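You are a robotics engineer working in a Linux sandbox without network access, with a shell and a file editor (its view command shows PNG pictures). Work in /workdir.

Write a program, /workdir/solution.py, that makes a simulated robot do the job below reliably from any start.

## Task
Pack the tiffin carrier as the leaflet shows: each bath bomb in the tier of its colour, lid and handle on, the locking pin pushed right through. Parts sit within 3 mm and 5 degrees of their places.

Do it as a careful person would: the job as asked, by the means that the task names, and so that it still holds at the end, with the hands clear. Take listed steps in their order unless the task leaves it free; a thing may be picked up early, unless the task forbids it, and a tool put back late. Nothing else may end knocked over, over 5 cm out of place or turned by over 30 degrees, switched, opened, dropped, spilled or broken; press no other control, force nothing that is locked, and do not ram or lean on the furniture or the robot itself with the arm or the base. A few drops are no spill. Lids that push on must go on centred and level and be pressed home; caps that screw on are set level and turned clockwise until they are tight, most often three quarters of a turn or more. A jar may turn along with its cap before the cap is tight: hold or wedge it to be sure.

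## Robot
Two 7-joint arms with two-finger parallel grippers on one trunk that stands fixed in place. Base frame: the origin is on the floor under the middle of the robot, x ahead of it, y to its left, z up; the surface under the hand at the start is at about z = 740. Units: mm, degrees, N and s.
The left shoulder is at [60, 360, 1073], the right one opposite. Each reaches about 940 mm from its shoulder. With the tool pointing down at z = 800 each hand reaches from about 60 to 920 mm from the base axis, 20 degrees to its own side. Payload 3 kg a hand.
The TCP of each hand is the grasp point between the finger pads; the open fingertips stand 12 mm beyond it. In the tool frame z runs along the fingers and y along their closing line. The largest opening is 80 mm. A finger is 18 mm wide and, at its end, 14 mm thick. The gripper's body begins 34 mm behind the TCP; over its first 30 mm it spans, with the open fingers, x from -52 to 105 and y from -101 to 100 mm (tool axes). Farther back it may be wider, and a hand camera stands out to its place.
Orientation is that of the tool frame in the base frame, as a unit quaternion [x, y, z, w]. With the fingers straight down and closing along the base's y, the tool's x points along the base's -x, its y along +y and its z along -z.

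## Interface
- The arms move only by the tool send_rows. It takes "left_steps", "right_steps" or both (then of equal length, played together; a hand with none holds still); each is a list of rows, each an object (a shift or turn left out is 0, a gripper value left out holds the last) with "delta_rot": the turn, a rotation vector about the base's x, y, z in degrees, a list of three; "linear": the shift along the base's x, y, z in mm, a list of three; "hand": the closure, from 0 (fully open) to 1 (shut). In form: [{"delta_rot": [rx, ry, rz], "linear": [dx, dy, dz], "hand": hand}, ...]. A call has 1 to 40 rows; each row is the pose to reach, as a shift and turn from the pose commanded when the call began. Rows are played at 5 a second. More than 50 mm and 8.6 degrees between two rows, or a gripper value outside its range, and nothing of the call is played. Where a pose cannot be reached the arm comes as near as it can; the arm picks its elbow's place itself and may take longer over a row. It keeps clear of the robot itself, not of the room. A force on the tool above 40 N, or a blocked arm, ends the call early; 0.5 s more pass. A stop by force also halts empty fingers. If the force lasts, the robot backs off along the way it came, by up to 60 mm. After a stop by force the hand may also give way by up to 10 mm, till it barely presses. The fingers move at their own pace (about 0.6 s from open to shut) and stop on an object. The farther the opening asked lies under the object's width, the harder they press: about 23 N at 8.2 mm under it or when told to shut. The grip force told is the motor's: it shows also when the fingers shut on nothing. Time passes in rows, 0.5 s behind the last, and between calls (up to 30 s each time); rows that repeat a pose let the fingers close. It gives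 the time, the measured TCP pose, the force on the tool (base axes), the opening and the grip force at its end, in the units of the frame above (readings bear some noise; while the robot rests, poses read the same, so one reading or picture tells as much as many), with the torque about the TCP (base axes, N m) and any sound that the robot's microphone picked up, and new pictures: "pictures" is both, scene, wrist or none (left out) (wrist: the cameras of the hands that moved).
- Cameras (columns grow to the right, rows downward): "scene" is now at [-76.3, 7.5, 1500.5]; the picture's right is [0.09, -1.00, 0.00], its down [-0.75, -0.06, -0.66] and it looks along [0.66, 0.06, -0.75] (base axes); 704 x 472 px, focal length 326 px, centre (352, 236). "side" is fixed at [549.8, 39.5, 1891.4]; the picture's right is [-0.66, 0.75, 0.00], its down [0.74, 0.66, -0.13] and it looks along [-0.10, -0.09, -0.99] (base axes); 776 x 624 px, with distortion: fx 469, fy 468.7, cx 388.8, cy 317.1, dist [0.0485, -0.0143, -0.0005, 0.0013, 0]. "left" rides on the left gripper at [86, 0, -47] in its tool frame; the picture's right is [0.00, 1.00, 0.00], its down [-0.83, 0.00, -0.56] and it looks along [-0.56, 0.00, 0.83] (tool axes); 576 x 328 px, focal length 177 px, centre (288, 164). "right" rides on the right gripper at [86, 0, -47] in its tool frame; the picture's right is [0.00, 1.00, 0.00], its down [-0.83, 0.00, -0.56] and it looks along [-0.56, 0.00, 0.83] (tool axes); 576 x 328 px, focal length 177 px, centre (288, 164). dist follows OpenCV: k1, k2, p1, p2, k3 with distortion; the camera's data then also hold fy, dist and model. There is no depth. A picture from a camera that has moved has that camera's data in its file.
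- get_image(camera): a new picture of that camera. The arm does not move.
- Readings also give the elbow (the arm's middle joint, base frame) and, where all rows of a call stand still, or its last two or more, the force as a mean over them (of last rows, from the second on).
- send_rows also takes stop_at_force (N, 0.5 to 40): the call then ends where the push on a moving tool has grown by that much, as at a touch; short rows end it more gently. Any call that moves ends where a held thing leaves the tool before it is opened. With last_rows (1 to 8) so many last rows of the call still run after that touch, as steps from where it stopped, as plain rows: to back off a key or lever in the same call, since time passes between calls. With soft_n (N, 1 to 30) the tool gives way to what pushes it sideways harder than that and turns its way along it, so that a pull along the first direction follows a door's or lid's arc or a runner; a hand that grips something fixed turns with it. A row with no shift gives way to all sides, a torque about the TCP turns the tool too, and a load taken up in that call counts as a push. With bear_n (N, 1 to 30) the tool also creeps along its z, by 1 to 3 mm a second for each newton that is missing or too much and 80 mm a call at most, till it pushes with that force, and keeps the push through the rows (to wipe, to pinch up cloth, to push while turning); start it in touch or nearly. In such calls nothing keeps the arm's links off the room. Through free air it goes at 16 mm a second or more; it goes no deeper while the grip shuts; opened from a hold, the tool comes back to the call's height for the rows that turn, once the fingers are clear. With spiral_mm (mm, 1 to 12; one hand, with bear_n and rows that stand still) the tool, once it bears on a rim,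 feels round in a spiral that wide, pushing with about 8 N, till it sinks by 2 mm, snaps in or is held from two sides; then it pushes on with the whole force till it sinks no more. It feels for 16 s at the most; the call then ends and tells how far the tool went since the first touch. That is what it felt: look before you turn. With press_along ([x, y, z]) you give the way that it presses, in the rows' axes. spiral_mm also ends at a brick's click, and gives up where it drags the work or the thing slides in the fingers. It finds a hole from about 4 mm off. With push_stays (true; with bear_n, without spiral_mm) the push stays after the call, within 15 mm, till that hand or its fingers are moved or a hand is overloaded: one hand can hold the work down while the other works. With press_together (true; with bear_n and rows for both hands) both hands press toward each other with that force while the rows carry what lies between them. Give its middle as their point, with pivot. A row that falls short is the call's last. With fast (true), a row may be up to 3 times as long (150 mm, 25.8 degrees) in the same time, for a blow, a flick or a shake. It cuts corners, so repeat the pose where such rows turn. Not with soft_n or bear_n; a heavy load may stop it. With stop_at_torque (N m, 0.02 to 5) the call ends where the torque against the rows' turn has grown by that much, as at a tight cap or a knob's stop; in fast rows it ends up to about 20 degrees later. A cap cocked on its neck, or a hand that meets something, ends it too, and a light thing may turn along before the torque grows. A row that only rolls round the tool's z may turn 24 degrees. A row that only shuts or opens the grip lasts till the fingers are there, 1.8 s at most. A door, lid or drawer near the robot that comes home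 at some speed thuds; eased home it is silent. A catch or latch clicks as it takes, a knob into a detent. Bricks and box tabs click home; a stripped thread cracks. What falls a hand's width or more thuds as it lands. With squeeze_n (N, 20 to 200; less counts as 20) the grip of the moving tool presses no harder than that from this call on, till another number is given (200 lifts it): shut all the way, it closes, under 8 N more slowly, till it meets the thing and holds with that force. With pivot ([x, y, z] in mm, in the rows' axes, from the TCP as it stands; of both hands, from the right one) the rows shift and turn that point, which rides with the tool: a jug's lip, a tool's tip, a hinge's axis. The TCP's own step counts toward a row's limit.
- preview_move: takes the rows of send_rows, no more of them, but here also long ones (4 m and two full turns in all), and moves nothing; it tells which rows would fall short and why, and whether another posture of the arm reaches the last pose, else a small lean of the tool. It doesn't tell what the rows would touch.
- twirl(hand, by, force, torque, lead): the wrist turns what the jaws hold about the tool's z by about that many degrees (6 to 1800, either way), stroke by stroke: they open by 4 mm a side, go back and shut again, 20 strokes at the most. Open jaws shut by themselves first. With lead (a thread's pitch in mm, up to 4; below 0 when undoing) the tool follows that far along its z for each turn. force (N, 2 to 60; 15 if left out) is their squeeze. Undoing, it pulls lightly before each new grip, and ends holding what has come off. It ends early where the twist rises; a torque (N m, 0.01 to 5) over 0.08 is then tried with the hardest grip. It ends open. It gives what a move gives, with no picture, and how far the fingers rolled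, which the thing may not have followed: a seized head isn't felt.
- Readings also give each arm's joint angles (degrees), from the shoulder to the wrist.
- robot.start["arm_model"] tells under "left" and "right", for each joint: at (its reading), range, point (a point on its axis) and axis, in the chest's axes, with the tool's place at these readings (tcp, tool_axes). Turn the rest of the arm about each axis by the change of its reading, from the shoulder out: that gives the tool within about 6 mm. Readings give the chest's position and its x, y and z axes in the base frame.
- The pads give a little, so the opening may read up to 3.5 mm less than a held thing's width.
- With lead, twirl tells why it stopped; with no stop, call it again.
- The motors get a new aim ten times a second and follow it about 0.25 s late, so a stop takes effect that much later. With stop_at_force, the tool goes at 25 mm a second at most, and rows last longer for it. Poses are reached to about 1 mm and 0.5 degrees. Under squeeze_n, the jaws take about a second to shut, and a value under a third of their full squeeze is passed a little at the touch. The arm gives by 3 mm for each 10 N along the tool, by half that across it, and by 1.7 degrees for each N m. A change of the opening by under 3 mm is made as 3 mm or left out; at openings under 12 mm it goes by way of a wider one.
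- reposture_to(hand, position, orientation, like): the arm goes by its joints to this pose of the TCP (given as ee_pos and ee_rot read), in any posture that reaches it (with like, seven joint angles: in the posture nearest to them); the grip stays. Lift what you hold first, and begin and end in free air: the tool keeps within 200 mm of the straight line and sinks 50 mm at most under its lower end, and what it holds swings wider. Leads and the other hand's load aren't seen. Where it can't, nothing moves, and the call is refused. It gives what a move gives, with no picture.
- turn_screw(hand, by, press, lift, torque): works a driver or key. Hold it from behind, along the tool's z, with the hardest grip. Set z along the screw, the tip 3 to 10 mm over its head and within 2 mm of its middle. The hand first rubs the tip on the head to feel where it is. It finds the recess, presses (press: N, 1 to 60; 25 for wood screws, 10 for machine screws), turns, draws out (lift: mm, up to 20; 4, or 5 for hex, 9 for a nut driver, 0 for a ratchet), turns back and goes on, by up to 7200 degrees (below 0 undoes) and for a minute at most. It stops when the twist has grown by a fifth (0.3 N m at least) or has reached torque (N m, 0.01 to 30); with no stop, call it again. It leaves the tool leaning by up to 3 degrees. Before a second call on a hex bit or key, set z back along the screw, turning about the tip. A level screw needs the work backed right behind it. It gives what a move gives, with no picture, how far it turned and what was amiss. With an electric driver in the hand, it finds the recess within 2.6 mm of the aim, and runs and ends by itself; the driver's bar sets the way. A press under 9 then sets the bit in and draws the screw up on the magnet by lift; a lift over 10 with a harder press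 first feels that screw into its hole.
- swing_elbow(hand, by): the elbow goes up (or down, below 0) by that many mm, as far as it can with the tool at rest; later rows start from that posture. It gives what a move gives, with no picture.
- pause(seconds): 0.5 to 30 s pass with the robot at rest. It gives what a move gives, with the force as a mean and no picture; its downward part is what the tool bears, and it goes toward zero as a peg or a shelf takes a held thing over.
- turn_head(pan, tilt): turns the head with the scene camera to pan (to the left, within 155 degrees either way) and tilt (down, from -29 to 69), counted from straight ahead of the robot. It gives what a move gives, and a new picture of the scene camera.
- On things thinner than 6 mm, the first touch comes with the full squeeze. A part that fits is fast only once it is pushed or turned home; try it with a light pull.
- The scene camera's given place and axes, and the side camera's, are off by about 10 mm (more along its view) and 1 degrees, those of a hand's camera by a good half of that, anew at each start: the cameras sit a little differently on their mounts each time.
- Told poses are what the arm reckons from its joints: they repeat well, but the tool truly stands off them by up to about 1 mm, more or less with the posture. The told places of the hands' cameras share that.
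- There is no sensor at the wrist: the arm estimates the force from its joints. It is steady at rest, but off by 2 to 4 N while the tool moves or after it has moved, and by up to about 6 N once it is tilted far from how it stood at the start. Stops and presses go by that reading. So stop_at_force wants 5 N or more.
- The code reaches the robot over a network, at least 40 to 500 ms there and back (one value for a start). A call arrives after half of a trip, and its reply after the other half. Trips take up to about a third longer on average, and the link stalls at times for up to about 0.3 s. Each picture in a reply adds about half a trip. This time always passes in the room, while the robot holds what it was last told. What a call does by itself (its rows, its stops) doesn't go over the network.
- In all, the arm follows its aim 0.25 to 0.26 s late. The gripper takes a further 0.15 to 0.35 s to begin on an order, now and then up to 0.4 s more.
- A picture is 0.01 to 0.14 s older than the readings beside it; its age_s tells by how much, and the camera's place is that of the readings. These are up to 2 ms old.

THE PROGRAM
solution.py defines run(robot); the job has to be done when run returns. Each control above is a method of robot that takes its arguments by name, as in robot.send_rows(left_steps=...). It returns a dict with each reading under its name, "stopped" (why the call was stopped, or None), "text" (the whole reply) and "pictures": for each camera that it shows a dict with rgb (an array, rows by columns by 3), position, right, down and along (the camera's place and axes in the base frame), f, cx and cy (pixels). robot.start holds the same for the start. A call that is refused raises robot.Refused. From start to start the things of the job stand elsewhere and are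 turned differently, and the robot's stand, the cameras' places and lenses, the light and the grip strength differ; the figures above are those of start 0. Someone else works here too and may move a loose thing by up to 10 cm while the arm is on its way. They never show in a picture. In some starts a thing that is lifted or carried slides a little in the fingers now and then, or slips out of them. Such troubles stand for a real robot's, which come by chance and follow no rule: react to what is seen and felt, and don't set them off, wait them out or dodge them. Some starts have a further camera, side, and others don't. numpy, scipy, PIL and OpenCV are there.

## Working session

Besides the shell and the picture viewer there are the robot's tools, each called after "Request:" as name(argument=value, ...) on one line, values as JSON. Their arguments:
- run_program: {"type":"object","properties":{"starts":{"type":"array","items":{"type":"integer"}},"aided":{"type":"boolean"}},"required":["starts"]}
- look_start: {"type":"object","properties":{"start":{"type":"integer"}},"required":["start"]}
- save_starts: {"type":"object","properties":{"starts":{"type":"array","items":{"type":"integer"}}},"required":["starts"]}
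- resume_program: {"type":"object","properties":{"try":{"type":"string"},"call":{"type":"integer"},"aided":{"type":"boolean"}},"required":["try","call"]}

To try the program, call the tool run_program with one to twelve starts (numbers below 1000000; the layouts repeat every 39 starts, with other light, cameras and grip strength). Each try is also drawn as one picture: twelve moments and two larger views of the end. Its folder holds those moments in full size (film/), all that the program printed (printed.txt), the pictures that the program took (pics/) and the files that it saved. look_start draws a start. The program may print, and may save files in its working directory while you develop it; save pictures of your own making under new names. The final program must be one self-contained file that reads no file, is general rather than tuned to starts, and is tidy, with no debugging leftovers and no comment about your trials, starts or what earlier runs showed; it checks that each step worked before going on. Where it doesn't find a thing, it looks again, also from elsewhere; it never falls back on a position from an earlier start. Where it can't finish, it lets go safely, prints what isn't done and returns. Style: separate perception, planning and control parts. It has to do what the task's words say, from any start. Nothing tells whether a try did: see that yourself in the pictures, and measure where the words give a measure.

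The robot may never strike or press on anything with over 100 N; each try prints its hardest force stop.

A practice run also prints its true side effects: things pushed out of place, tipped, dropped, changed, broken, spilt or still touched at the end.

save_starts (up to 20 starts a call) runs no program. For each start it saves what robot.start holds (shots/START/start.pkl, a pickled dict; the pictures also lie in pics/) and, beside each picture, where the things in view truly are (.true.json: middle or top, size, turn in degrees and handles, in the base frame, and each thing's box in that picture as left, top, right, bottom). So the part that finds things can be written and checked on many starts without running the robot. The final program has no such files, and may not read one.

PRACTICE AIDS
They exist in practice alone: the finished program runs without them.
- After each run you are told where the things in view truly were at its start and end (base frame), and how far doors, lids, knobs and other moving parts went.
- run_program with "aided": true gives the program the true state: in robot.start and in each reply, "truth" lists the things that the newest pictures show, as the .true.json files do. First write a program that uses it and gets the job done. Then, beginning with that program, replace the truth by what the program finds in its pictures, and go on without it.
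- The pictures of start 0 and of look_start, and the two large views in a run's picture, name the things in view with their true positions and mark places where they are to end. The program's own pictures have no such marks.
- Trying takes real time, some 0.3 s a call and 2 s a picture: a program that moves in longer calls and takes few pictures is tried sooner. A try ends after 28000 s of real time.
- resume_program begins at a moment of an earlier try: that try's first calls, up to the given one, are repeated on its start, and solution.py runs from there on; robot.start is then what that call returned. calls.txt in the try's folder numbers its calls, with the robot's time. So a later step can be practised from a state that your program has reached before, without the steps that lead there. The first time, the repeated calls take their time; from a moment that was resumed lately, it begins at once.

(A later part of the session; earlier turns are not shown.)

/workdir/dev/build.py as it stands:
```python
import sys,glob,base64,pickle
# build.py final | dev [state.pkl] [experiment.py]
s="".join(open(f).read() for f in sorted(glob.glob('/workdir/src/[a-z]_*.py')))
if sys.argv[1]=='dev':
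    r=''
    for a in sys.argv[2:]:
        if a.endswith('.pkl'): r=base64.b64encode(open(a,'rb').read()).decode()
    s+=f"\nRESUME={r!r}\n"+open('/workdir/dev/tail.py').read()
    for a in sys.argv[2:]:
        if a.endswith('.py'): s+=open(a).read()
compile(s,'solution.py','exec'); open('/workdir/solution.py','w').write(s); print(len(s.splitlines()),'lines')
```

```bash
cd /workdir; cat src/a_geometry.py src/b_models.py
```

```text
"""Packs a tiffin carrier with two arms and their hand cameras.

Sections: geometry, models of the parts, perception, planning, control, and the job itself.
Units are mm, degrees and N. A pose is a 4 x 4 matrix.
"""
import itertools
from collections import Counter, namedtuple
from contextlib import suppress
from functools import cached_property, lru_cache, partial

import cv2
import numpy as np
from numpy.linalg import inv, norm
from scipy.ndimage import median_filter
from scipy.spatial import ConvexHull, KDTree
from scipy.spatial.transform import Rotation

# ======================================================================================
# Geometry
# ======================================================================================

X, Y, Z = np.eye(3)


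def unit(v):
    v = np.asarray(v, float)
    return v / np.maximum(norm(v, axis=-1, keepdims=True), 1e-12)


def pose(position=(0, 0, 0), rotation=np.eye(3)):
    result = np.eye(4)
    result[:3, :3], result[:3, 3] = rotation, position
    return result


def shift(x=0.0, y=0.0, z=0.0):
    return pose((x, y, z))


def spin(axis, degrees=1.0):
    return pose(rotation=Rotation.from_rotvec(np.asarray(axis, float) * degrees, degrees=True).as_matrix())


def carry(frame, points):
    return np.asarray(points, float) @ frame[:3, :3].T + frame[:3, 3]


def difference(target, source):
    """The shift and the rotation vector that lead from one pose to another, as six numbers."""
    turn = Rotation.from_matrix(target[:3, :3] @ source[:3, :3].T).as_rotvec(degrees=True)
    return np.r_[target[:3, 3] - source[:3, 3], turn]


def moved(source, step):
    return pose(source[:3, 3] + step[:3], spin(step[3:])[:3, :3] @ source[:3, :3])


def bearing(direction):
    return np.degrees(np.arctan2(direction[1], direction[0]))


def angle_between(a, b):
    return np.degrees(np.arccos(np.clip(unit(a) @ unit(b), -1, 1)))


def wrap(degrees, period=360.0):
    return (degrees + period / 2) % period - period / 2


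def leg(start, end, step=35.0, winding=0, via=()):
    """Poses along the straight way, or by way of some points. With winding it turns the long way round the vertical."""
    *_, z, w = Rotation.from_matrix(end[:3, :3] @ start[:3, :3].T).as_quat()
    yaw = wrap(np.degrees(2 * np.arctan2(z, w)))
    yaw -= 360 * winding * np.sign(yaw)
    lean, corners = difference(spin(Z, -yaw) @ end, start)[3:], np.array([start[:3, 3], *via, end[:3, 3]])
    marks = np.cumsum(np.r_[0, norm(np.diff(corners, axis=0), axis=1)])
    count = int(max(marks[-1] / step, (abs(yaw) + norm(lean)) / 8)) + 1
    t = np.arange(1, count + 1) / count
    turns = Rotation.from_rotvec(np.outer(t, Z * yaw), degrees=True) * Rotation.from_rotvec(np.outer(t, lean), degrees=True)
    positions = np.column_stack([np.interp(t * marks[-1], marks, axis) for axis in corners.T])
    return [pose(position, turn @ start[:3, :3]) for position, turn in zip(positions, turns.as_matrix())]


def within(points, corners, margin):
    """Those of the points, given as three rows, that lie within the margin of the box around the corners."""
    inside = (points > corners.min(0)[:, None] - margin) & (points < corners.max(0)[:, None] + margin)
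    return points.compress(inside[0] & inside[1] & inside[2], axis=1)


def box(xs, ys, zs):
    return np.array(list(itertools.product(xs, ys, zs)), float)


def rod(start, end, radius, end_radius=None):
    """The corners of a cylinder or a cone's frustum."""
    start, end = np.array(start, float), np.array(end, float)
    along = unit(end - start)
    across = unit(np.cross(along, Y if abs(along[1]) < 0.9 else X))
    sides = 48 if radius > 15 else 20
    angles = np.arange(sides)[:, None] * 2 * np.pi / sides
    ring = (np.cos(angles) * across + np.sin(angles) * np.cross(along, across)) * (1 + 3.3 / sides ** 2)
    return np.vstack([start + ring * radius, end + ring * (radius if end_radius is None else end_radius)])


class Solid:
    """A convex body of one material, from which a convex hollow may be taken away."""

    def __init__(self, material, corners, hollow=None):
        self.material = material
        self.hull = ConvexHull(corners)
        self.corners = self.hull.points
        self.planes = np.unique(self.hull.equations.round(5), axis=0)
        self.hollow = None if hollow is None else Solid(material, hollow)
        self.centre = (self.corners.min(0) + self.corners.max(0)) / 2
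        self.radius = norm(self.corners - self.centre, axis=1).max()

    def at(self, frame):
        return Solid(self.material, carry(frame, self.corners), self.hollow and carry(frame, self.hollow.corners))

    @cached_property
    def edges(self):
        """The edges in short pieces: each piece's two ends and the normals of its two faces."""
        hull, found = self.hull, []
        for face, neighbours in enumerate(hull.neighbors):
            for k, other in enumerate(neighbours):
                first, second = hull.equations[face, :3], hull.equations[other, :3]
                if other > face and first @ second < 0.9999:
                    start, end = self.corners[np.delete(hull.simplices[face], k)]
                    stops = np.linspace(start, end, int(norm(end - start) / 15) + 2)
                    found += [[a, b, first, second] for a, b in zip(stops, stops[1:])]
        return np.array(found).transpose(1, 0, 2)

    @cached_property
    def skin(self):
        """Points spread over the convex surface, and the normals there."""
        spacing = 3.0 if self.radius < 120 else 8.0
        points, normals = [], []
        for triangle, plane in zip(self.corners[self.hull.simplices], self.hull.equations):
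            n = int(norm(triangle - np.roll(triangle, 1, 0), axis=1).max() / spacing) + 1
            i, j = np.triu_indices(n + 1)
            points.append(np.column_stack([i, j - i, n - j]) @ triangle / n)
            normals.append(np.tile(plane[:3], (len(i), 1)))
        points, normals = np.vstack(points), np.vstack(normals)
        _, first = np.unique(np.round(points / spacing), axis=0, return_index=True)
        return points[first], normals[first]

    @cached_property
    def surface(self):
        """Points spread over the real surface, the hollow's included."""
        points = np.vstack([self.skin[0], self.corners] + ([self.hollow.skin[0]] if self.hollow else []))
        return points[self.distance(points) < 0.05]

    def distance(self, points):
        """Signed distance to the surface; off the corners it is somewhat too small."""
        outer = (points @ self.planes[:, :3].T + self.planes[:, 3]).max(-1)
        return outer if self.hollow is None else np.maximum(outer, -self.hollow.distance(points))

    def span(self, eye, rays):
        slope = rays @ self.planes[:, :3].T
        reach = -(self.planes[:, :3] @ eye + self.planes[:, 3]) / np.where(slope == 0, 1e-12, slope)
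        return np.where(slope < 0, reach, -np.inf).max(1), np.where(slope < 0, np.inf, reach).min(1)

    def first_hit(self, eye, rays):
        """How far each unit ray from the eye runs before it meets the solid."""
        result = np.full(len(rays), np.inf)
        to_centre = self.centre - eye
        near = np.flatnonzero(to_centre @ to_centre - (rays @ to_centre) ** 2 < self.radius ** 2)
        if len(near):
            enter, leave = self.span(eye, rays[near])
            if self.hollow:
                hollow_enter, hollow_leave = self.hollow.span(eye, rays[near])
                enter = np.where((hollow_enter <= enter) & (enter < hollow_leave), hollow_leave, enter)
            result[near] = np.where((enter < leave) & (enter > 0), enter, np.inf)
        return result

    def outline(self, eye, focal):
        """Points on the contour as the eye sees it, about three pixels apart, with tangents and outward normals."""
        start, end, first, second = self.edges
        sight = eye - start
        seen = ((sight * first).sum(1) > 0) != ((sight * second).sum(1) > 0)
        start, along, outward, sight = start[seen], (end - start)[seen], unit(first + second)[seen], sight[seen]
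        pixels = norm(np.cross(along, unit(sight)), axis=1) * focal / norm(sight + along / -2, axis=1)
        counts = np.diff(np.round(np.cumsum(np.r_[0, np.minimum(pixels / 3, 60)]))).astype(int)
        edge = np.repeat(np.arange(len(counts)), counts)
        fraction = (np.arange(len(edge)) - (np.cumsum(counts) - counts)[edge] + 0.5) / counts[edge]
        return start[edge] + along[edge] * fraction[:, None], unit(along[edge]), outward[edge]



# ======================================================================================
# Models of the parts and of the hands
# ======================================================================================

TABLE, NEAR_EDGE = 740.0, 250.0  # its height, and the x from which on there surely is table
COLOURS = ("green", "yellow", "pink", "blue")  # the leaflet's order, from the bottom up
HANDS = ("left", "right")
DOWN = spin(Y, 180)  # the tool, pointing straight down
FINGER_REACH = 12.0  # of the fingertips beyond the TCP
CAMERA = shift(86, 0, -47) @ spin(Y, -34)  # on the tool; it looks along its z

# Heights above each part's own underside.
TIER_FLOOR, TIER_RIM, TIER_FOOT, LUG_BOTTOM = 7.0, 38.0, 4.0, 22.5
FRAME_RIM, HANDLE_SEAT, UPRIGHT_HOLE, UPRIGHT_TOP = 9.8, 164.5, 176.2, 187.7
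GRIP_AXIS, BOMB_TOP, REST_BOARD = 67.3, 22.0, 8.0
# The handle's half length, and the pin, whose origin is where its head meets its shaft.
SOCKET_FACE, SHAFT = 53.0, 119.3

ROUND, TWOFOLD = [spin(Z, yaw) for yaw in range(0, 360, 20)], [spin(Z, 0), spin(Z, 180)]

Grasp = namedtuple("Grasp", "tool width opening release cost spread", defaults=(0,))
Grasp.__doc__ = """The tool's pose on a part, the part's width there, the opening before, the widening after, a handicap,
and, inside a tier, the opening to which the fingers spread for the last stretch of their way."""
LAST_STRETCH = 10.0
BOMB_GRIP = 13.0  # how far down a bath bomb the fingers reach


class Thing:
    """A rigid thing. Its pose is told in its parent: the base frame (None), a hand (its name) or another thing."""

    def __init__(self, name, solids, stances=(np.eye(4),), perches=(), twins=(np.eye(4),), grasps=()):
        self.name, self.solids, self.grasps = name, solids, grasps
        self.stances, self.perches = stances, perches  # its poses over a point of the table: on it, and on the rest
        self.twins = twins  # turns that leave it looking the same
        self.pose = self.parent = None
        self.gripped = np.eye(4)  # its pose in the hand when it was taken, or after it last slid

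    def __repr__(self):
        return self.name

    @property
    def lineage(self):
        """The thing itself, what it rests on or hangs in, and so on outward."""
        return [self] + (self.parent.lineage if isinstance(self.parent, Thing) else [self.parent])

    @property
    def known(self):
        return all(thing.pose is not None for thing in self.lineage[:-1])

    @property
    def holder(self):
        return self.lineage[-1]

    @property
    def standing(self):
        """Whether it stands level on the table, or on the floor of a tier."""
        return self.pose[2, 2] > 0.9999 and abs(self.pose[2, 3] - (TIER_FLOOR if self.parent else TABLE)) < 0.1

    def parent_pose(self, tools):
        if isinstance(self.parent, Thing):
            return self.parent.placed(tools)
        return np.eye(4) if self.parent is None else tools[self.parent]

    def placed(self, tools):
        """Its pose in the base frame, with the hands at the given poses."""
        return self.parent_pose(tools) @ self.pose

    @cached_property
    def corners(self):
        return np.vstack([solid.corners for solid in self.solids])

    @cached_property
    def middle(self):
        return (self.corners.min(0) + self.corners.max(0)) / 2

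    @cached_property
    def cloud(self):
        return np.vstack([solid.surface for solid in self.solids])


def mirrored(material, corners, axes="x"):
    """The solid and its mirror images across the named axes."""
    signs = [(1, -1) if axis in axes else (1,) for axis in "xyz"]
    return [Solid(material, corners * sign) for sign in itertools.product(*signs)]


def disc(bottom, top, radius, top_radius=None):
    return rod(Z * bottom, Z * top, radius, top_radius)


def from_above(point, yaw=0, tilt=0):
    """The tool at a point, turned about the vertical, and tilted about its closing line toward its camera."""
    return pose(point) @ spin(Z, yaw) @ spin(Y, -tilt) @ DOWN


def make_bomb(colour):
    grasps = [Grasp(from_above(Z * (BOMB_TOP - BOMB_GRIP), yaw, tilt) @ shift(z=-FINGER_REACH), 47.5, 62, 3.1, abs(tilt))
              for yaw in range(0, 360, 20) for tilt in (0, -20, 20, -50, 50)]
    return Thing(f"{colour} bath bomb", [Solid(colour, disc(0, 20.5, 24.6, 23.3))], twins=ROUND, grasps=grasps)


def grasps_in_tier(bomb):
    """Inside a tier the fingers have room only across its middle, square to the way that the bath bomb lies off it."""
    middle = Z * (TIER_FLOOR + BOMB_TOP + 2.5 - LAST_STRETCH + FINGER_REACH)
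    return [Grasp(inv(bomb.pose) @ from_above(middle, bearing(bomb.pose[:, 3]) + yaw), 47.5, 44, 3.1, 0, 51.4) for yaw in (0, 180)]


def make_tier(colour):
    cup = Solid(colour, disc(TIER_FOOT, TIER_RIM, 44), hollow=disc(TIER_FLOOR, 60, 40.8))
    lug = np.vstack([box((42.6, 54), (7.8, 11.1), (LUG_BOTTOM + 4, 34)), box((42.6, 54), (10.7, 11.1), (LUG_BOTTOM,))])
    # The wall is pinched between the lugs, with the fingertips just above the bath bomb.
    # A tier that lies on its side is taken slantwise.
    wall = (0, 42.2, TIER_FLOOR + BOMB_TOP + 2.3 + FINGER_REACH)
    grasps = [Grasp(spin(Z, side + aside) @ from_above(wall, yaw, tilt), 3.5 + abs(tilt) / 50, 16, 9, abs(aside) + abs(2 * tilt))
              for side, yaw in itertools.product((0, 180), repeat=2) for aside in (0, -25, 25, -50, 50) for tilt in (0, -45, 45)]
    solids = [cup, Solid(colour, disc(0, TIER_FOOT, 39.5)), *mirrored("brass", lug, "xy")]
    return Thing(f"{colour} tier", solids, twins=TWOFOLD, grasps=grasps)


def make_frame():
    base = Solid("brass", disc(0, FRAME_RIM, 44), hollow=disc(4, 20, 40.8))
    upright = np.vstack([box((45.8, 49.2), (-6.6, 6.6), (0, 182)), box((46, 49), (-3.8, 3.8), (UPRIGHT_TOP,))])
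    return Thing("frame", [base, *mirrored("brass", upright)], twins=TWOFOLD)


def make_lid():
    dome = Solid("white", np.vstack([disc(TIER_FOOT, 6.7, 44), disc(6.7, 14, 30, 12)]))
    solids = [dome, Solid("white", disc(0, TIER_FOOT, 39.5)), Solid("brass", disc(14, 28, 10))]
    grasps = [Grasp(from_above(Z * (27.5 + abs(tilt) / 10), yaw, tilt), 19, 36, 10, abs(tilt) / 4)
              for yaw in range(0, 360, 20) for tilt in (0, -20, 20)]
    return Thing("lid", solids, twins=ROUND, grasps=grasps)


def make_handle():
    solids = [Solid("grip", rod((-27.5, 0, GRIP_AXIS), (27.5, 0, GRIP_AXIS), 7.7))]
    solids += mirrored("brass", box((42, SOCKET_FACE), (-10.4, 10.4), (0, 27.1)))
    bend = [(32 + 15.5 * np.cos(a), 0, GRIP_AXIS - 15.5 * (1 - np.sin(a))) for a in np.radians([0, 30, 60, 90])]
    bow = [(47.5, 0, 27.1), *bend, (26.5, 0, GRIP_AXIS)]
    for start, end in zip(bow, bow[1:]):
        solids += mirrored("brass", rod(start, end, 2.8))
    grasps = [Grasp(from_above(Z * (GRIP_AXIS - 3), yaw, tilt), 14.5, 36, 12, abs(tilt) / 20)
              for yaw in (0, 180) for tilt in (0, -15, 15, -30, 30)]
    # A handle that lies on its side is taken slantwise by a socket, so that the same grip can set it upright.
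    grasps += [Grasp(from_above((end * 47.5, side * 7, 19), 90 * facing, -side * facing * tilt), 10.5, 24, 8, 4)
               for end, side, facing in itertools.product((1, -1), repeat=3) for tilt in (30, 40, 50, 60, 70, 90)]
    stances = [np.eye(4), shift(z=10.4) @ spin(X, 92.5)]
    return Thing("handle", solids, stances, [shift(z=REST_BOARD)], TWOFOLD, grasps)


def make_pin():
    solids = [Solid("red", rod(X * -19.5, X * 0, 6.9)), Solid("steel", rod(X * 0, X * (SHAFT - 5), 2.3)),
              Solid("steel", rod(X * (SHAFT - 5), X * SHAFT, 2.3, 0.8))]
    # The hand leans back, clear of the handle, with its fingers behind the head's face.
    grasps = []
    for lift, tilt, extra in itertools.product((0, 3, 9.8), (40, 45, 50, 55, 60), (0, 3)):
        back = extra + 1 + FINGER_REACH * np.sin(np.radians(tilt)) + 9 * np.cos(np.radians(tilt))
        if back < 21:
            handicap = lift / 4 + abs(40 - tilt) / 10 + extra
            grasps.append(Grasp(from_above((-back, 0, lift), 180, -tilt), 13.5, 26, 10, handicap))
    # Where its head is boxed in, it is first shifted by its shaft.
    grasps += [Grasp(from_above((x, 0, 7.3 + x * 0.04), yaw), 4.3, 16, 9, 3 + x / 25) for x in (20, 45, 70) for yaw in (0, 180)]
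    rolls = [spin(X, roll) for roll in (0, -15, 15, -30, 30, -45, 45)]
    return Thing("locking pin", solids, [shift(z=6.6) @ spin(Y, 2.2)], [shift(z=22.1)], rolls, grasps)


def make_rest():
    blocks = [box((x - 4, x + 4), (-33, -13), (REST_BOARD, 24)) for x in (-30, 45)]
    board = box((-65, 65), (-37.5, 37.5), (0, REST_BOARD))
    return Thing("handle rest", [Solid("wood", corners) for corners in (board, *blocks)])


def make_leaflet():
    sheet = np.vstack([box((-210, 210), (0, 4), (0,)), box((-210, 210), (152, 156), (266,))])
    return Thing("leaflet", [Solid("paper", sheet)])


@lru_cache(None)
def fingers(opening):
    tip = box((-9, 9), (0, 13.2), (-7, FINGER_REACH))
    root = np.vstack([box((-9, 9), (0, 14), (-7,)), box((-10.5, 10.5), (0, 26.5), (-36, -20))])
    return [solid for corners in (tip, root) for solid in mirrored("hand", corners + Y * opening / 2, "y")]


PALM = [Solid("hand", corners) for corners in (
    np.vstack([box((-18, 18), (-103, 103), (-34,)), box((-31, 31), (-103, 103), (-100, -92))]),  # body
    box((-52, -20), (-16, 16), (-85, -45)),  # connector
    np.vstack([box((74, 93), (-14, 14), (-48,)), box((74, 108), (-14, 14), (-83, -66))]),  # camera
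    np.vstack([box((25,), (-10, 10), (-108, -85)), box((85,), (-10, 10), (-85, -62))]),  # its stalk
    np.vstack([disc(-160, -100, 45), box((-30, 30), (-97, 60), (-150, -112))]),  # flange
    disc(-295, -160, 46))]  # wrist


def hand_solids(opening):
    return fingers(round(opening)) + PALM
```

```bash
cd /workdir; python dev/build.py dev; cat src/c_perception.py
```

```text
2040 lines
# ======================================================================================
# Perception
# ======================================================================================

# Each material's hues, as (log red/green, log green/blue) less the table's own.
PALETTE = {
    "table": [(0.0, 0.0)],
    "green": [(-0.91, 0.13), (-0.68, 0.0)],
    "blue": [(-0.72, -0.66), (-0.55, -0.53)],
    "pink": [(0.5, -0.55), (0.25, -0.46)],
    "brass": [(-0.1, 0.46), (0.15, 0.5), (-0.05, 0.8)],
    "red": [(0.75, -0.45), (1.0, -0.4)],
    "grip": [(0.2, -0.12), (0.35, -0.1)],
    "white": [(-0.26, -0.23)],
    "wood": [(-0.03, 0.17)],
}
GLOSS = PALETTE["brass"] + [(-0.15, 0.16)]  # yellow with the sheen of a rim; it serves only to follow an outline
LOOKS_LIKE = {"yellow": "brass", "steel": "white", "paper": "white"}
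CONFUSED_WITH = {"pink": ("red",), "brass": ("wood",), "gloss": ("brass", "wood")}


def sample(image, pixels, border=0.0):
    """The image's values at pixel positions of any shape, interpolated."""
    flat = pixels.reshape(-1, 2).astype(np.float32)
    width = 1024
    grid = np.zeros(((len(flat) // width + 1) * width, 2), np.float32)
    grid[:len(flat)] = flat
    values = cv2.remap(image, grid.reshape(-1, width, 2), None, cv2.INTER_LINEAR, borderValue=(border,) * 3)
    return values.reshape((-1,) + image.shape[2:])[:len(flat)].reshape(pixels.shape[:-1] + image.shape[2:])


class Eye:
    """What is known of one hand's camera: how it really sits on its mount, and how it shows the table's colour."""

    def __init__(self):
        self.correction = np.eye(4)
        self.table_hues = []


class View:
    """One picture of a hand's camera, with the state of both hands at that moment."""

    def __init__(self, picture, eye, hand, tools, openings):
        axes = np.column_stack([picture["right"], picture["down"], picture["along"]])
        self.told = pose(picture["position"], Rotation.from_matrix(axes).as_matrix())
        self.focal, self.middle = picture["f"], np.array([picture["cx"], picture["cy"]]) - 0.5
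        self.rgb = np.asarray(picture["rgb"], np.float32)
        self.eye, self.hand, self.tools, self.openings = eye, hand, tools, openings
        self.arm_error = np.zeros(6)
        if len(eye.table_hues) < 6:
            hue = self.hue()
            brown = hue[(np.abs(hue - (0.36, 0.32)) < 0.22).all(-1)]
            if len(brown) > 0.15 * hue[..., 0].size:
                eye.table_hues.append(np.median(brown, 0))

    @property
    def camera(self):
        return self.told @ self.eye.correction

    def nudge(self, step):
        """Corrects the told pose of the hand that took the picture."""
        motion = moved(self.told, step) @ inv(self.told)
        self.told, self.tools[self.hand] = motion @ self.told, motion @ self.tools[self.hand]
        self.arm_error = self.arm_error + step

    def place(self, thing):
        return thing.placed(self.tools)

    def project(self, points):
        return self.pixels(carry(inv(self.camera), points))

    def pixels(self, local):
        pixels = local[..., :2] / np.maximum(local[..., 2:], 1.0) * self.focal + self.middle
        return np.where(local[..., 2:] > 10, pixels, -1e3)

    def rays(self, pixels):
        flat = np.column_stack([(pixels - self.middle) / self.focal, np.ones(len(pixels))])
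        return unit(flat @ self.camera[:3, :3].T)

    @cached_property
    def open_sight(self):
        """1 where the picture isn't covered by the camera's own hand."""
        mask = np.ones(self.rgb.shape[:2], np.float32)
        for solid in fingers(round(self.openings[self.hand])):
            outline = cv2.convexHull(self.project(carry(self.tools[self.hand], solid.corners)).astype(np.int32))
            cv2.fillConvexPoly(mask, outline, 0.0)
        mask[-16:] = 0
        return cv2.erode(mask, np.ones((5, 5)), borderValue=0)

    def hue(self):
        logs = np.log(cv2.GaussianBlur(self.rgb, (0, 0), 0.7) + 4)
        return logs[..., :2] - logs[..., 1:]

    @cached_property
    def maps(self):
        """For each material, how much each pixel looks like it, from 0 to 255."""
        red, blue = cv2.split(self.hue() - np.median(self.eye.table_hues or [(0.3, 0.32)], 0).astype(np.float32))
        gaps, maps = {name: np.minimum.reduce([cv2.magnitude(red - a, blue - b) for a, b in hues])
                      for name, hues in dict(PALETTE, gloss=GLOSS).items()}, {}
        for name, gap in gaps.items():
            rival = np.minimum.reduce([gaps[other] for other in set(PALETTE) - {name, *CONFUSED_WITH.get(name, ())}])
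            maps[name] = np.clip(0.5 + (rival - gap) / 0.2, 0, 1) * self.open_sight
        maps["white"] *= np.clip((self.rgb.mean(-1) - 25) / 85, 0, 1)  # black has the same hue
        return {name: (255 * values).astype(np.uint8) for name, values in maps.items()}

    def shows(self, material, pixels):
        """How much the picture looks like the material at these positions, from 0 to 1."""
        return sample(self.maps[LOOKS_LIKE.get(material, material)], pixels) / np.float32(255)

    def trace(self, pixels, things):
        """The range and the material of what the models put at each pixel."""
        rays, eye = self.rays(pixels), self.camera[:3, 3]
        ranges, materials = np.full(len(rays), np.inf), np.full(len(rays), "", "U8")
        bodies = [(thing.solids, self.place(thing)) for thing in things]
        bodies += [(hand_solids(self.openings[hand]), tool) for hand, tool in self.tools.items() if hand != self.hand]
        for solids, frame in bodies:
            local_eye, local_rays = carry(inv(frame), eye), rays @ frame[:3, :3]
            for solid in solids:
                hits = solid.first_hit(local_eye, local_rays)
                materials[hits < ranges] = LOOKS_LIKE.get(solid.material, solid.material)
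                ranges = np.minimum(ranges, hits)
        return ranges, materials


class Contour:
    """The stretches of a thing's outline that one view should show against some other material."""

    def __init__(self, view, thing, things):
        self.view, self.thing = view, thing
        frame, camera = view.place(thing), view.camera
        pieces = [solid.outline(carry(inv(frame), camera[:3, 3]), view.focal) for solid in thing.solids]
        local, tangents, outward = (np.vstack(part) for part in zip(*pieces))
        owners = np.repeat(np.arange(len(pieces)), [len(piece[0]) for piece in pieces])
        materials = np.array([LOOKS_LIKE.get(solid.material, solid.material) for solid in thing.solids])[owners]
        points = carry(frame, local)
        pixels = view.project(points)
        along = unit(view.project(carry(frame, local + 0.1 * tangents)) - pixels)
        normals = along[:, ::-1] * (1, -1)
        normals *= np.sign(((view.project(carry(frame, local + 0.1 * outward)) - pixels) * normals).sum(1))[:, None]
        keep = np.flatnonzero(sample(view.open_sight, pixels) > 0.99) if len(pixels) else []
        if len(keep):
            own_range = norm(points[keep] - camera[:3, 3], axis=1)
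            probes = np.vstack([pixels[keep] + reach * normals[keep] for reach in (-0.4, 1.0, 2.5)])
            ranges, seen = (v.reshape(3, -1) for v in view.trace(probes, things))
            in_front = ranges < own_range - 4
            visible = (seen[0] == materials[keep]) & ~(in_front[0] & in_front[1])
            keep = keep[visible & (seen[1:] != materials[keep]).all(0) & ~in_front[1:].any(0)]
        self.local, self.normals = local[keep], normals[keep]
        self.materials = np.array([solid.material.replace("yellow", "gloss") for solid in thing.solids])[owners[keep]]

    def __len__(self):
        return len(self.local)

    def contrast(self, pixels, reach):
        """How much more the inner side of each outline point looks like its material than the outer side."""
        result = np.zeros(pixels.shape[:-1], np.float32)
        for name in np.unique(self.materials):
            mine = self.materials == name
            at, step = pixels[..., mine, :], self.normals[mine] * reach
            result[..., mine] = self.view.shows(name, at - step) - self.view.shows(name, at + step)
        return result

    def measure(self, reach):
        """Looks across the outline for the picture's edge. Gives its offset in pixels, and a weight."""
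        pixels = self.view.project(carry(self.view.place(self.thing), self.local))
        steps = np.arange(-reach - 1.5, reach + 1.6, 0.5)
        line = pixels[:, None] + steps[:, None] * self.normals[:, None]
        sideways = self.normals[:, None, ::-1] * (1, -1)
        colours = sum(sample(self.view.rgb, line + k * sideways) for k in (-1, 0, 1)) / 3
        slopes = (colours[:, 4:] + colours[:, 3:-1] - colours[:, 1:-3] - colours[:, :-4]) / 2
        slopes /= colours.mean(1, keepdims=True) + 12
        shade = slopes.mean(-1)
        strength = np.sqrt(((slopes - shade[..., None]) ** 2).sum(-1) + (0.5 * shade) ** 2)
        likeness = self.contrast(line[:, 2:-2].transpose(1, 0, 2), 1.5).T
        left, peak, right = strength[:, :-2], strength[:, 1:-1], strength[:, 2:]
        weights = (peak >= left) * (peak > right) * np.clip(peak / 0.08, 0, 1) * np.clip(likeness[:, 1:-1] * 2, 0, 1)
        best = (weights * np.sqrt(peak) / (1 + (steps[3:-3] / reach) ** 2)).argmax(1)
        left, peak, right, weights = (v[np.arange(len(best)), best] for v in (left, peak, right, weights))
        fine = np.clip(0.25 * (right - left) / np.maximum(2 * peak - left - right, 1e-6), -0.25, 0.25)
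        return steps[3:-3][best] + fine, weights

    def gradients(self):
        """The outline points in the base frame, and the pixels that each moves outward per mm along the base's axes."""
        camera = self.view.camera
        points = carry(self.view.place(self.thing), self.local)
        local = carry(inv(camera), points)
        depth_part = -(self.normals * local[:, :2]).sum(1) / local[:, 2]
        return points, (np.column_stack([self.normals, depth_part]) * self.view.focal / local[:, 2:]) @ camera[:3, :3].T


def levers(points, gradients, frame, origin):
    """Pixels per mm and per degree of a motion about the origin, in the axes of the frame."""
    turning = np.radians(np.cross(points - origin, gradients))
    return np.hstack([gradients @ frame[:3, :3], turning @ frame[:3, :3]])
```

```bash
cd /workdir; cat src/c_scene.py
```

```text
# How far a fit may move a thing, in mm and degrees along and about its parent's axes.
STANDING = np.array([4, 4, 0.05, 0.02, 0.02, 4])
LOOSE = np.array([3, 3, 3, 3, 3, 3])
PLAY = np.array([0.7, 0.7, 0.1, 0.1, 0.1, 1.5])  # of a part on its seat
GRIPPED = np.array([1.2, 1.5, 2.5, 2, 3, 1.5])
# The share of a thing's outline that has to lie on edges of the picture: anywhere, and where it is expected.
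SEEN, FAINT = 0.45, 0.33
CLEAR, CERTAIN = 0.6, 0.72  # the same where any pose is open, and where no other pose need be tried
LEAST_OUTLINE = 20  # with fewer points of its outline in view, a thing counts as out of sight


class Scene:
    """All things of the job, and the means to find them and to measure their poses in pictures."""

    def __init__(self):
        self.frame, self.lid, self.handle, self.pin = make_frame(), make_lid(), make_handle(), make_pin()
        self.rest, self.leaflet = make_rest(), make_leaflet()
        self.tiers, self.bombs = [make_tier(c) for c in COLOURS], [make_bomb(c) for c in COLOURS]
        self.parts = [*self.tiers, *self.bombs, self.lid, self.frame, self.handle, self.pin]
        self.things = [*self.parts, self.rest, self.leaflet]

    def known(self):
        return [thing for thing in self.things if thing.known]

    def members(self, thing):
        """The thing and all that it carries."""
        return [member for member in self.known() if thing in member.lineage]

    def held(self):
        return next((part for part in self.parts if part.parent in HANDS), None)

    def slack(self, thing, views):
        """Height and lean are left to a fit only where they are open, and on the table only with several pictures."""
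        if thing is self.pin and all(view.hand == thing.parent for view in views):
            return GRIPPED * (1, 1, 0.4, 1, 0.1, 1)  # its own hand's camera sees it edge on
        if thing.parent in HANDS:
            return GRIPPED
        return LOOSE if thing.parent is self.frame or (len(views) > 2 if thing.perches else not thing.standing) else STANDING

    def fit(self, views, things, reaches=(4, 2.5, 1.5), calibrate=False):
        """Moves the things till their outlines lie on the pictures' edges; with calibrate the cameras' mounts, too.

        Every picture but the last is allowed a small error of its arm's pose, and every part they carry its play."""
        eyes = list({view.eye for view in views}) if calibrate else []
        riders = [member for thing in things for member in self.members(thing) if member not in things]
        slots = {item: 6 * k + np.arange(6) for k, item in enumerate([*things, *riders, *eyes, *views])}
        spreads = [self.slack(thing, views) for thing in things] + [PLAY] * len(riders) + [np.repeat((6.0, 0.7), 3)] * len(eyes)
        total = np.zeros(6 * len(slots))
        for view in views:
            doubt = 1 if calibrate else 0.001 if view is views[-1] else 1 if view.hand == views[-1].hand else 3
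            spreads.append(np.repeat((0.35, 0.05), 3) * doubt)
            total[slots[view]] = view.arm_error
        stiffness = np.concatenate(spreads) ** -2.0
        for thing in things:
            if thing.parent in HANDS:
                total[slots[thing]] = difference(thing.pose @ inv(thing.gripped), np.eye(4))
        for reach in reaches:
            contours = [Contour(view, member, self.known()) for view in views for member in (*things, *riders)]
            terms = [self.linearised(contour, reach, slots) for contour in contours if len(contour) >= 5]
            step = np.zeros_like(total)
            for tolerance in (reach, reach / 2, reach / 3, reach / 4):
                matrix, pull = np.diag(stiffness), -stiffness * total
                for columns, slopes, offsets, weights in terms:
                    weights = weights / (1 + ((offsets - slopes @ step[columns]) / tolerance) ** 2) / 0.8 ** 2
                    # An outline that is half a pixel too wide or too narrow all round says little about the range.
                    weighted = (slopes - weights @ slopes / (weights.sum() + 0.5 ** -2)) * weights[:, None]
                    matrix[np.ix_(columns, columns)] += weighted.T @ slopes
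                    pull[columns] += weighted.T @ offsets
                step = np.linalg.solve(matrix, pull)
            for thing, spread in zip(things, spreads):
                pivot = np.eye(4) if thing.parent in HANDS else thing.pose
                motion = step[slots[thing]] * ((1, 1, 0, 0, 0, 1) if spread is STANDING else 1)
                thing.pose = moved(pivot, motion) @ inv(pivot) @ thing.pose
            for eye in eyes:
                eye.correction = moved(eye.correction, step[slots[eye]])
            for view in views:
                view.nudge(step[slots[view]])
            for item in (*things, *eyes, *views):
                total[slots[item]] += step[slots[item]]

    @staticmethod
    def linearised(contour, reach, slots):
        """A contour's offsets from the picture's edges, and how they change with the unknowns that bear on them."""
        view = contour.view
        points, gradients = contour.gradients()
        blocks = {}
        for thing in filter(slots.__contains__, contour.thing.lineage):
            parent = thing.parent_pose(view.tools)
            blocks[thing] = levers(points, gradients, parent, (parent if thing.parent in HANDS else view.place(thing))[:3, 3])
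        if view.eye in slots:
            blocks[view.eye] = -levers(points, gradients, view.told, view.camera[:3, 3])
        if contour.thing.holder != view.hand:
            blocks[view] = -levers(points, gradients, np.eye(4), view.camera[:3, 3])
        return np.concatenate([slots[item] for item in blocks]), np.hstack(list(blocks.values())), *contour.measure(reach)

    def support(self, views, thing, tolerance=1.5):
        """The share of the visible outline of a thing and its load that lies on edges, and that outline's length."""
        hits = length = 0
        for view, member in itertools.product(views, self.members(thing)):
            contour = Contour(view, member, self.known())
            if len(contour):
                offsets, weights = contour.measure(max(2, tolerance))
                hits, length = hits + ((np.abs(offsets) < tolerance) & (weights > 0.25)).sum(), length + len(contour)
        return hits / (length + 5), length

    def likeness(self, thing):
        """The thing with its load as one body, whose topmost member comes first."""
        members = self.members(thing)
        if len(members) <= 1:
            return thing
        tools = dict.fromkeys(HANDS, np.eye(4))
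        frames = {member: inv(thing.placed(tools)) @ member.placed(tools) for member in members}
        members.sort(key=lambda member: -carry(frames[member], member.solids[0].centre)[2])
        solids = [solid.at(frames[member]) for member in members if member not in self.bombs for solid in member.solids]
        return Thing(thing.name, solids, twins=thing.twins)

    def adopt(self, views, thing, matches, tries=3):
        """Fits the thing from the likeliest of some (score, pose). Leaves it at the best, and gives its support."""
        matches, best = sorted(matches, key=lambda match: -match[0])[:tries], (0.0, 0.0, None)
        for score, thing.pose in matches:
            if score > 0.6 * matches[0][0]:
                self.fit(views, [thing], (6, 4, 2.5))
                if thing in self.tiers and thing.parent is None:
                    thing.pose = thing.pose @ spin(Z, lug_bearing(views, thing))
                    self.fit(views, [thing], (2,))
                share, length = self.support(views, thing, 2)
                share *= length >= LEAST_OUTLINE and not self.mistaken(views, thing, share)
                best = max(best, (share * score, share, thing.pose), key=lambda match: match[0])
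        thing.pose = best[2]
        return best[1]

    def mistaken(self, views, thing, share):
        """Whether a round part was fitted to a spot of the table where the pictures show another that looks much the same."""
        radii = {part: np.ptp(part.corners[:, 1]) / 2 for part in (*self.bombs, *self.tiers, self.frame)
                 if part.known and part.parent is None and abs(part.pose[2, 3] - TABLE) < 3}
        return thing in radii and any(
            rival is not thing and norm((rival.pose - thing.pose)[:2, 3]) < radius + radii[thing] - 8
            and self.support(views, rival, 3)[0] >= max(SEEN, 0.8 * share) for rival, radius in radii.items())

    def find(self, views, thing, around=None, radius=150, least=SEEN):
        """Seeks a thing on the table, everywhere or near a point. Gives its support; if that is too low, 0 and no change."""
        before, body = (thing.parent, thing.pose), self.likeness(thing)
        thing.parent = None
        starts = sightings(views, body, (*thing.stances, *thing.perches), around, radius)
        share = self.adopt(views, thing, [climb(views, body, start, scatter_on_table) for start in starts])
        if share < least:
            thing.parent, thing.pose, share = *before, 0.0
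        return share

    def find_fallen(self, views, part, around, least):
        """Like find, for a part that may lean, lie on its side or rest on another thing."""
        before, body = (part.parent, part.pose), self.likeness(part)
        part.parent = None
        starts = sightings(views, body, [shift(z=height) for height in range(5, 200, 20)], around, 250)
        climbs = sorted((climb(views, body, start, scatter_freely) for start in starts), key=lambda match: -match[0])
        turns = [np.eye(4)] + [spin(Z, yaw) @ spin(X, 90) for yaw in range(0, 360, 30)]
        poses, spots, centre = [], [], body.solids[0].centre
        for _, found in climbs:
            if len(spots) < 3 and all(norm(carry(found, centre) - spot) > 15 for spot in spots):
                spots.append(carry(found, centre))
                poses += [found] + [pose(spots[-1]) @ turn @ pose(-centre) for turn in turns]
        # Upside down a round part looks much the same, so the more upright pose is preferred.
        matches = [(1 + 0.1 * placed[2, 2], placed) for placed in poses if placed[2, 2] > -0.5 or part.perches]
        share = self.adopt(views, part, matches, len(matches))
        if share < least:
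            part.parent, part.pose, share = *before, 0.0
        return share

    def find_on_way(self, views, part, way, least):
        """Like find, for a part that has left the hand on its way into the frame, wherever on that way it rests."""
        def support_at(placed):
            part.pose = placed
            return self.support(views, part, 2)[0]

        before, part.parent = (part.parent, part.pose), self.frame
        part.pose = max(leg(way[1], way[-1], 2.5), key=support_at)
        share, length = self.track(views, part)
        if share < least or length < LEAST_OUTLINE:
            part.parent, part.pose, share = *before, 0.0
        return share

    def find_again(self, views, part, around, way):
        """Seeks a lost part, given the way on which it was last bound for the frame. Gives whether it is found.

        One picture may show it in a tier, two clearly on that way or on the table; any other pose takes three."""
        if part in self.bombs and any(self.find_in_tier(views[-1], part, tier) for tier in self.empty_tiers(views[-1])):
            return True
        if len(views) < 2:
            return False
        share = self.find_on_way(views[-3:], part, way, SEEN) if way else 0
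        share = self.find(views[-6:], part, around, least=max(SEEN, share + 0.1)) or share
        if share >= CERTAIN or len(views) < 3:
            return share >= CERTAIN
        if part.grasps and self.find_fallen(views[-3:], part, around, max(CLEAR, share + 0.1)):
            in_frame = inv(self.frame.pose) @ part.pose
            if way and min(norm((in_frame - stop)[:3] @ (*part.middle, 1)) for stop in leg(way[1], way[-1], 5)) < 12:
                part.parent, part.pose = self.frame, in_frame
            return True
        return share > 0

    def find_leaflet(self, views):
        """The leaflet stands behind the work and faces the robot. Its white alone doesn't tell it from a wall."""
        spots = np.array([shift(x, y, TABLE) @ spin(Z, yaw)
                          for x in range(600, 950, 7) for y in range(-300, 401, 50) for yaw in range(-114, -65, 4)])
        starts = spots[np.argsort(-resemblance(views, self.leaflet, spots))[:3]]
        self.adopt(views, self.leaflet, [climb(views, self.leaflet, start, scatter_on_table) for start in starts])

    def track(self, views, thing, drag=0):
        """Measures a thing that should be close to where it is believed, and gives its support and its outline's length.

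        It may also have been dragged a part of the given way, or have slid down in the fingers; a tier on the table may
        have its lugs elsewhere. A fit from such a start has to be clearly the better one."""
        before, best = (thing.pose, thing.gripped), (-1,)
        if thing.parent in HANDS:
            drag = views[-1].tools[thing.parent][2, :3] * -14
        trials = [(np.eye(4), (2.5, 1.5), 1.1), (np.eye(4), (6, 4, 2.5, 1.5), 1)]
        if norm(drag) > 5:
            trials += [(pose(drag * part), (4, 2.5, 1.5), 1) for part in (0.25, 0.5, 0.75, 1)]
        if thing in self.tiers and thing.parent is None:
            trials.append((thing.pose @ spin(Z, lug_bearing(views, thing)) @ inv(thing.pose), (4, 2.5, 1.5), 1))
        for motion, reaches, favour in trials:
            thing.pose, thing.gripped = (motion @ start for start in before)
            self.fit(views, [thing], reaches)
            share, length = self.support(views, thing)
            best = max(best, (favour * share * (length + 5), share, length, thing.pose, thing.gripped), key=lambda t: t[0])
            if share > 0.85 and length > 60:
                break
        _, share, length, *fitted = best
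        thing.pose, thing.gripped = fitted if share >= FAINT and length >= LEAST_OUTLINE else before
        return share, length

    def try_other_face(self, views, bomb):
        """A fall may have turned a bath bomb over. It is taken to have, if that fits the pictures clearly better."""
        share, before = self.track(views, bomb)[0], (bomb.solids, bomb.pose)
        bomb.solids = [solid.at(shift(z=BOMB_TOP) @ spin(X, 180)) for solid in bomb.solids]
        if self.track(views, bomb)[0] < max(CLEAR, share + 0.1):
            bomb.solids, bomb.pose = before

    def empty_tiers(self, view):
        """Yields the tiers that are believed empty and that the picture shows from close above."""
        for tier in self.tiers:
            if self.members(tier) == [tier] and tier.holder is None:
                sight = (view.camera - view.place(tier))[:3, 3]
                if norm(sight) < 330 and angle_between(sight, Z) < 45 and self.track([view], tier)[0] >= SEEN:
                    yield tier

    def find_in_tier(self, view, bomb, tier):
        """Seeks a bath bomb in a tier. Either face shows as a disc of its colour, and in its own tier as a brighter one."""
        cell, others = 0.5, [thing for thing in self.known() if thing is not bomb]
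        grid = np.mgrid[-50:50:cell, -50:50:cell].transpose(1, 2, 0)
        points = carry(view.place(tier), np.dstack([grid, np.full(grid.shape[:2], TIER_FLOOR + BOMB_TOP - 1)]))
        pixels, ranges = view.project(points), norm(points - view.camera[:3, 3], axis=-1)[::4, ::4]
        clear = view.trace(pixels[::4, ::4].reshape(-1, 2), others)[0].reshape(ranges.shape) > ranges
        clear = cv2.erode(np.kron(clear, np.ones((4, 4))) * sample(view.open_sight, pixels), np.ones((9, 9)))

        def mean(values, inner, outer):
            radii = norm(np.mgrid[-60:61, -60:61], axis=0) * cell
            ring = ((radii >= inner) & (radii < outer)).astype(float)
            return cv2.filter2D(values * clear, -1, ring) / (cv2.filter2D(clear, -1, ring) + 1e-6)

        colour = bomb.solids[0].material
        brightness = np.log(sample(view.rgb, pixels).max(-1) + 10)
        signal = brightness if colour == tier.solids[0].material else view.shows(colour, pixels)
        score = np.maximum(*(mean(signal, edge - 2.5, edge) - mean(signal, edge, edge + 2.5) for edge in (23.5, 25)))
        best = np.unravel_index((score * (norm(grid, axis=-1) < 18)).argmax(), score.shape)
        found = score[best] > 0.28
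        if found:
            bomb.parent, bomb.pose = tier, shift(*grid[best], TIER_FLOOR)
        return found

    def find_in_hand(self, views, part):
        """Seeks a part that may have slid or turned between the fingers."""
        before, body = part.pose, self.likeness(part)
        body.parent = part.parent
        score, part.gripped = climb(views, body, before, scatter_in_grip)
        found = self.adopt(views, part, [(score, part.gripped)]) >= SEEN
        part.pose = part.gripped = part.pose if found else before
        return found


@lru_cache(32)
def probes(thing):
    """For each material of a thing, points just inside and well outside its edges, with weights of either sign."""
    groups, rng = {}, np.random.default_rng(0)
    for solid in thing.solids:
        start, end, first, second = solid.edges
        pick = rng.choice(len(start), 200, p=norm(end - start, axis=1) / norm(end - start, axis=1).sum())
        middle, outward = (start + end)[pick] / 2, unit(first + second)[pick]
        depth = np.clip(0.25 * solid.radius, 5, 25)
        inner = middle - outward * min(0.4 * thickness(solid), depth)
        outer = middle + outward * depth
        free = np.min([part.distance(outer) for part in thing.solids if part.material == solid.material], 0) > depth / 2
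        count = int(np.clip(solid.radius * 1.2, 8, 70))
        groups.setdefault(solid.material, []).append(np.stack([inner[free][:count], outer[free][:count]], 1))
    pairs = {material: np.vstack(group) for material, group in groups.items()}
    shares = unit([len(pair) ** 0.25 for pair in pairs.values()]) ** 2
    return [(material, pair.reshape(-1, 3), np.tile((1, -1), len(pair)) * share / len(pair))
            for (material, pair), share in zip(pairs.items(), shares)]


def thickness(solid):
    return np.ptp(solid.corners @ solid.planes[:, :3].T, axis=0).min()


def resemblance(views, thing, poses):
    """For each pose, how much more the thing's inside than its surroundings look like its materials."""
    total = np.zeros(len(poses))
    for view in views:
        frames = (inv(view.camera) @ thing.parent_pose(view.tools) @ poses).astype(np.float32)
        for material, points, weights in probes(thing):
            local = points.astype(np.float32) @ frames[:, :3, :3].transpose(0, 2, 1) + frames[:, None, :3, 3]
            total += view.shows(material, view.pixels(local)) @ weights
    return total


def sightings(views, thing, stances, around, radius):
    """Yields a pose for each stance and each spot of the table over which the pictures show the thing's main material."""
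    mark, cell = thing.solids[0], 5.0
    grid = np.mgrid[150:1150:cell, -650:750:cell].transpose(1, 2, 0)
    for stance in stances:
        centre = carry(stance, mark.centre)
        points = np.dstack([grid, np.full(grid.shape[:2], TABLE + centre[2])])
        pixels = [view.project(points) for view in views]
        votes = sum(view.shows(mark.material, at) for view, at in zip(views, pixels))
        votes /= sum(sample(view.open_sight, at) for view, at in zip(views, pixels)) + 0.5
        size = 0.5 * mark.radius / cell
        votes = cv2.GaussianBlur(votes, (0, 0), size) - cv2.GaussianBlur(votes, (0, 0), 2 * size)
        if around is not None:
            votes[norm(grid - around[:2], axis=-1) > radius] = 0
        peaks = (votes == cv2.dilate(votes, np.ones((7, 7)))) & (votes > max(0.3 * votes.max(), 0.01))
        for spot in grid[peaks][np.argsort(-votes[peaks])[:4]]:
            yield shift(*(spot - centre[:2]), TABLE) @ stance


def scatter_freely(thing, poses, scale, rng, shifts=(1, 1, 1), turns=(1, 1, 1)):
    """The poses, shifted and turned at random about the thing's main solid."""
    mark, count = thing.solids[0], len(poses)
    angles = rng.normal(0, np.where(rng.random((count, 1)) < scale, 120, 10 * scale), (count, 3)) * turns
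    centres = poses[:, :3] @ (*mark.centre, 1) + rng.normal(0, scale * (4 + 0.15 * mark.radius), (count, 3)) * shifts
    poses[:, :3, :3] = Rotation.from_rotvec(angles, degrees=True).as_matrix() @ poses[:, :3, :3]
    poses[:, :3, 3] = centres - poses[:, :3, :3] @ mark.centre
    return poses


scatter_on_table = partial(scatter_freely, shifts=(1, 1, 0), turns=(0, 0, 1))


def scatter_in_grip(thing, poses, scale, rng):
    """The poses, slid and turned at random in the plane of the finger pads."""
    steps = rng.normal(0, scale, (len(poses), 6)) * (5, 0.5, 5, 2, 12, 2)
    poses[:, :3] = Rotation.from_rotvec(steps[:, 3:], degrees=True).as_matrix() @ poses[:, :3]
    poses[:, :3, 3] += steps[:, :3]
    return poses


def climb(views, thing, start, scatter):
    """A random search from a pose toward more resemblance. Gives the best score and its pose."""
    rng, poses = np.random.default_rng(0), start[None]
    for scale in (1, 0.7, 0.5, 0.3, 0.15):
        parents = poses[rng.integers(len(poses), size=100 if thing.twins is ROUND else 240)]
        trials = np.vstack([poses, scatter(thing, parents, scale, rng)])
        scores = resemblance(views, thing, trials)
        poses = trials[np.argsort(-scores)[:8]]
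    return scores.max(), poses[0]


def lug_bearing(views, tier):
    """How far the tier's lugs stand turned from where they are believed. They show as pairs of specks around it."""
    angles, body, total = np.radians(np.arange(0, 360, 2)), Solid("", disc(0, TIER_RIM + 1, 45.5)), np.zeros(180)
    rings = np.array([np.column_stack([radius * np.cos(angles), radius * np.sin(angles), np.full(180, height)])
                      for radius in (48, 50, 52) for height in (28, 32)])
    for view in views:
        frame = view.place(tier)
        eye, pixels = carry(inv(frame), view.camera[:3, 3]), view.project(carry(frame, rings))
        clear = np.isinf(body.first_hit(eye, unit(rings.reshape(-1, 3) - eye))).reshape(-1, 180)
        clear &= sample(view.open_sight, pixels) > 0.99
        logs = np.log(sample(view.rgb, pixels) + 8)
        specks = np.minimum(norm(logs - median_filter(logs, (1, 21, 1), mode="wrap"), axis=-1), 0.5) * clear
        total += (specks - clear * specks.sum() / max(clear.sum(), 1)).mean(0) * min(1, 200 / norm(eye)) ** 2
    total = total[:90] + total[90:]
    return wrap(2.0 * (sum(np.roll(total, step) for step in (-6, -5, 5, 6)) - total).argmax(), 180)
```

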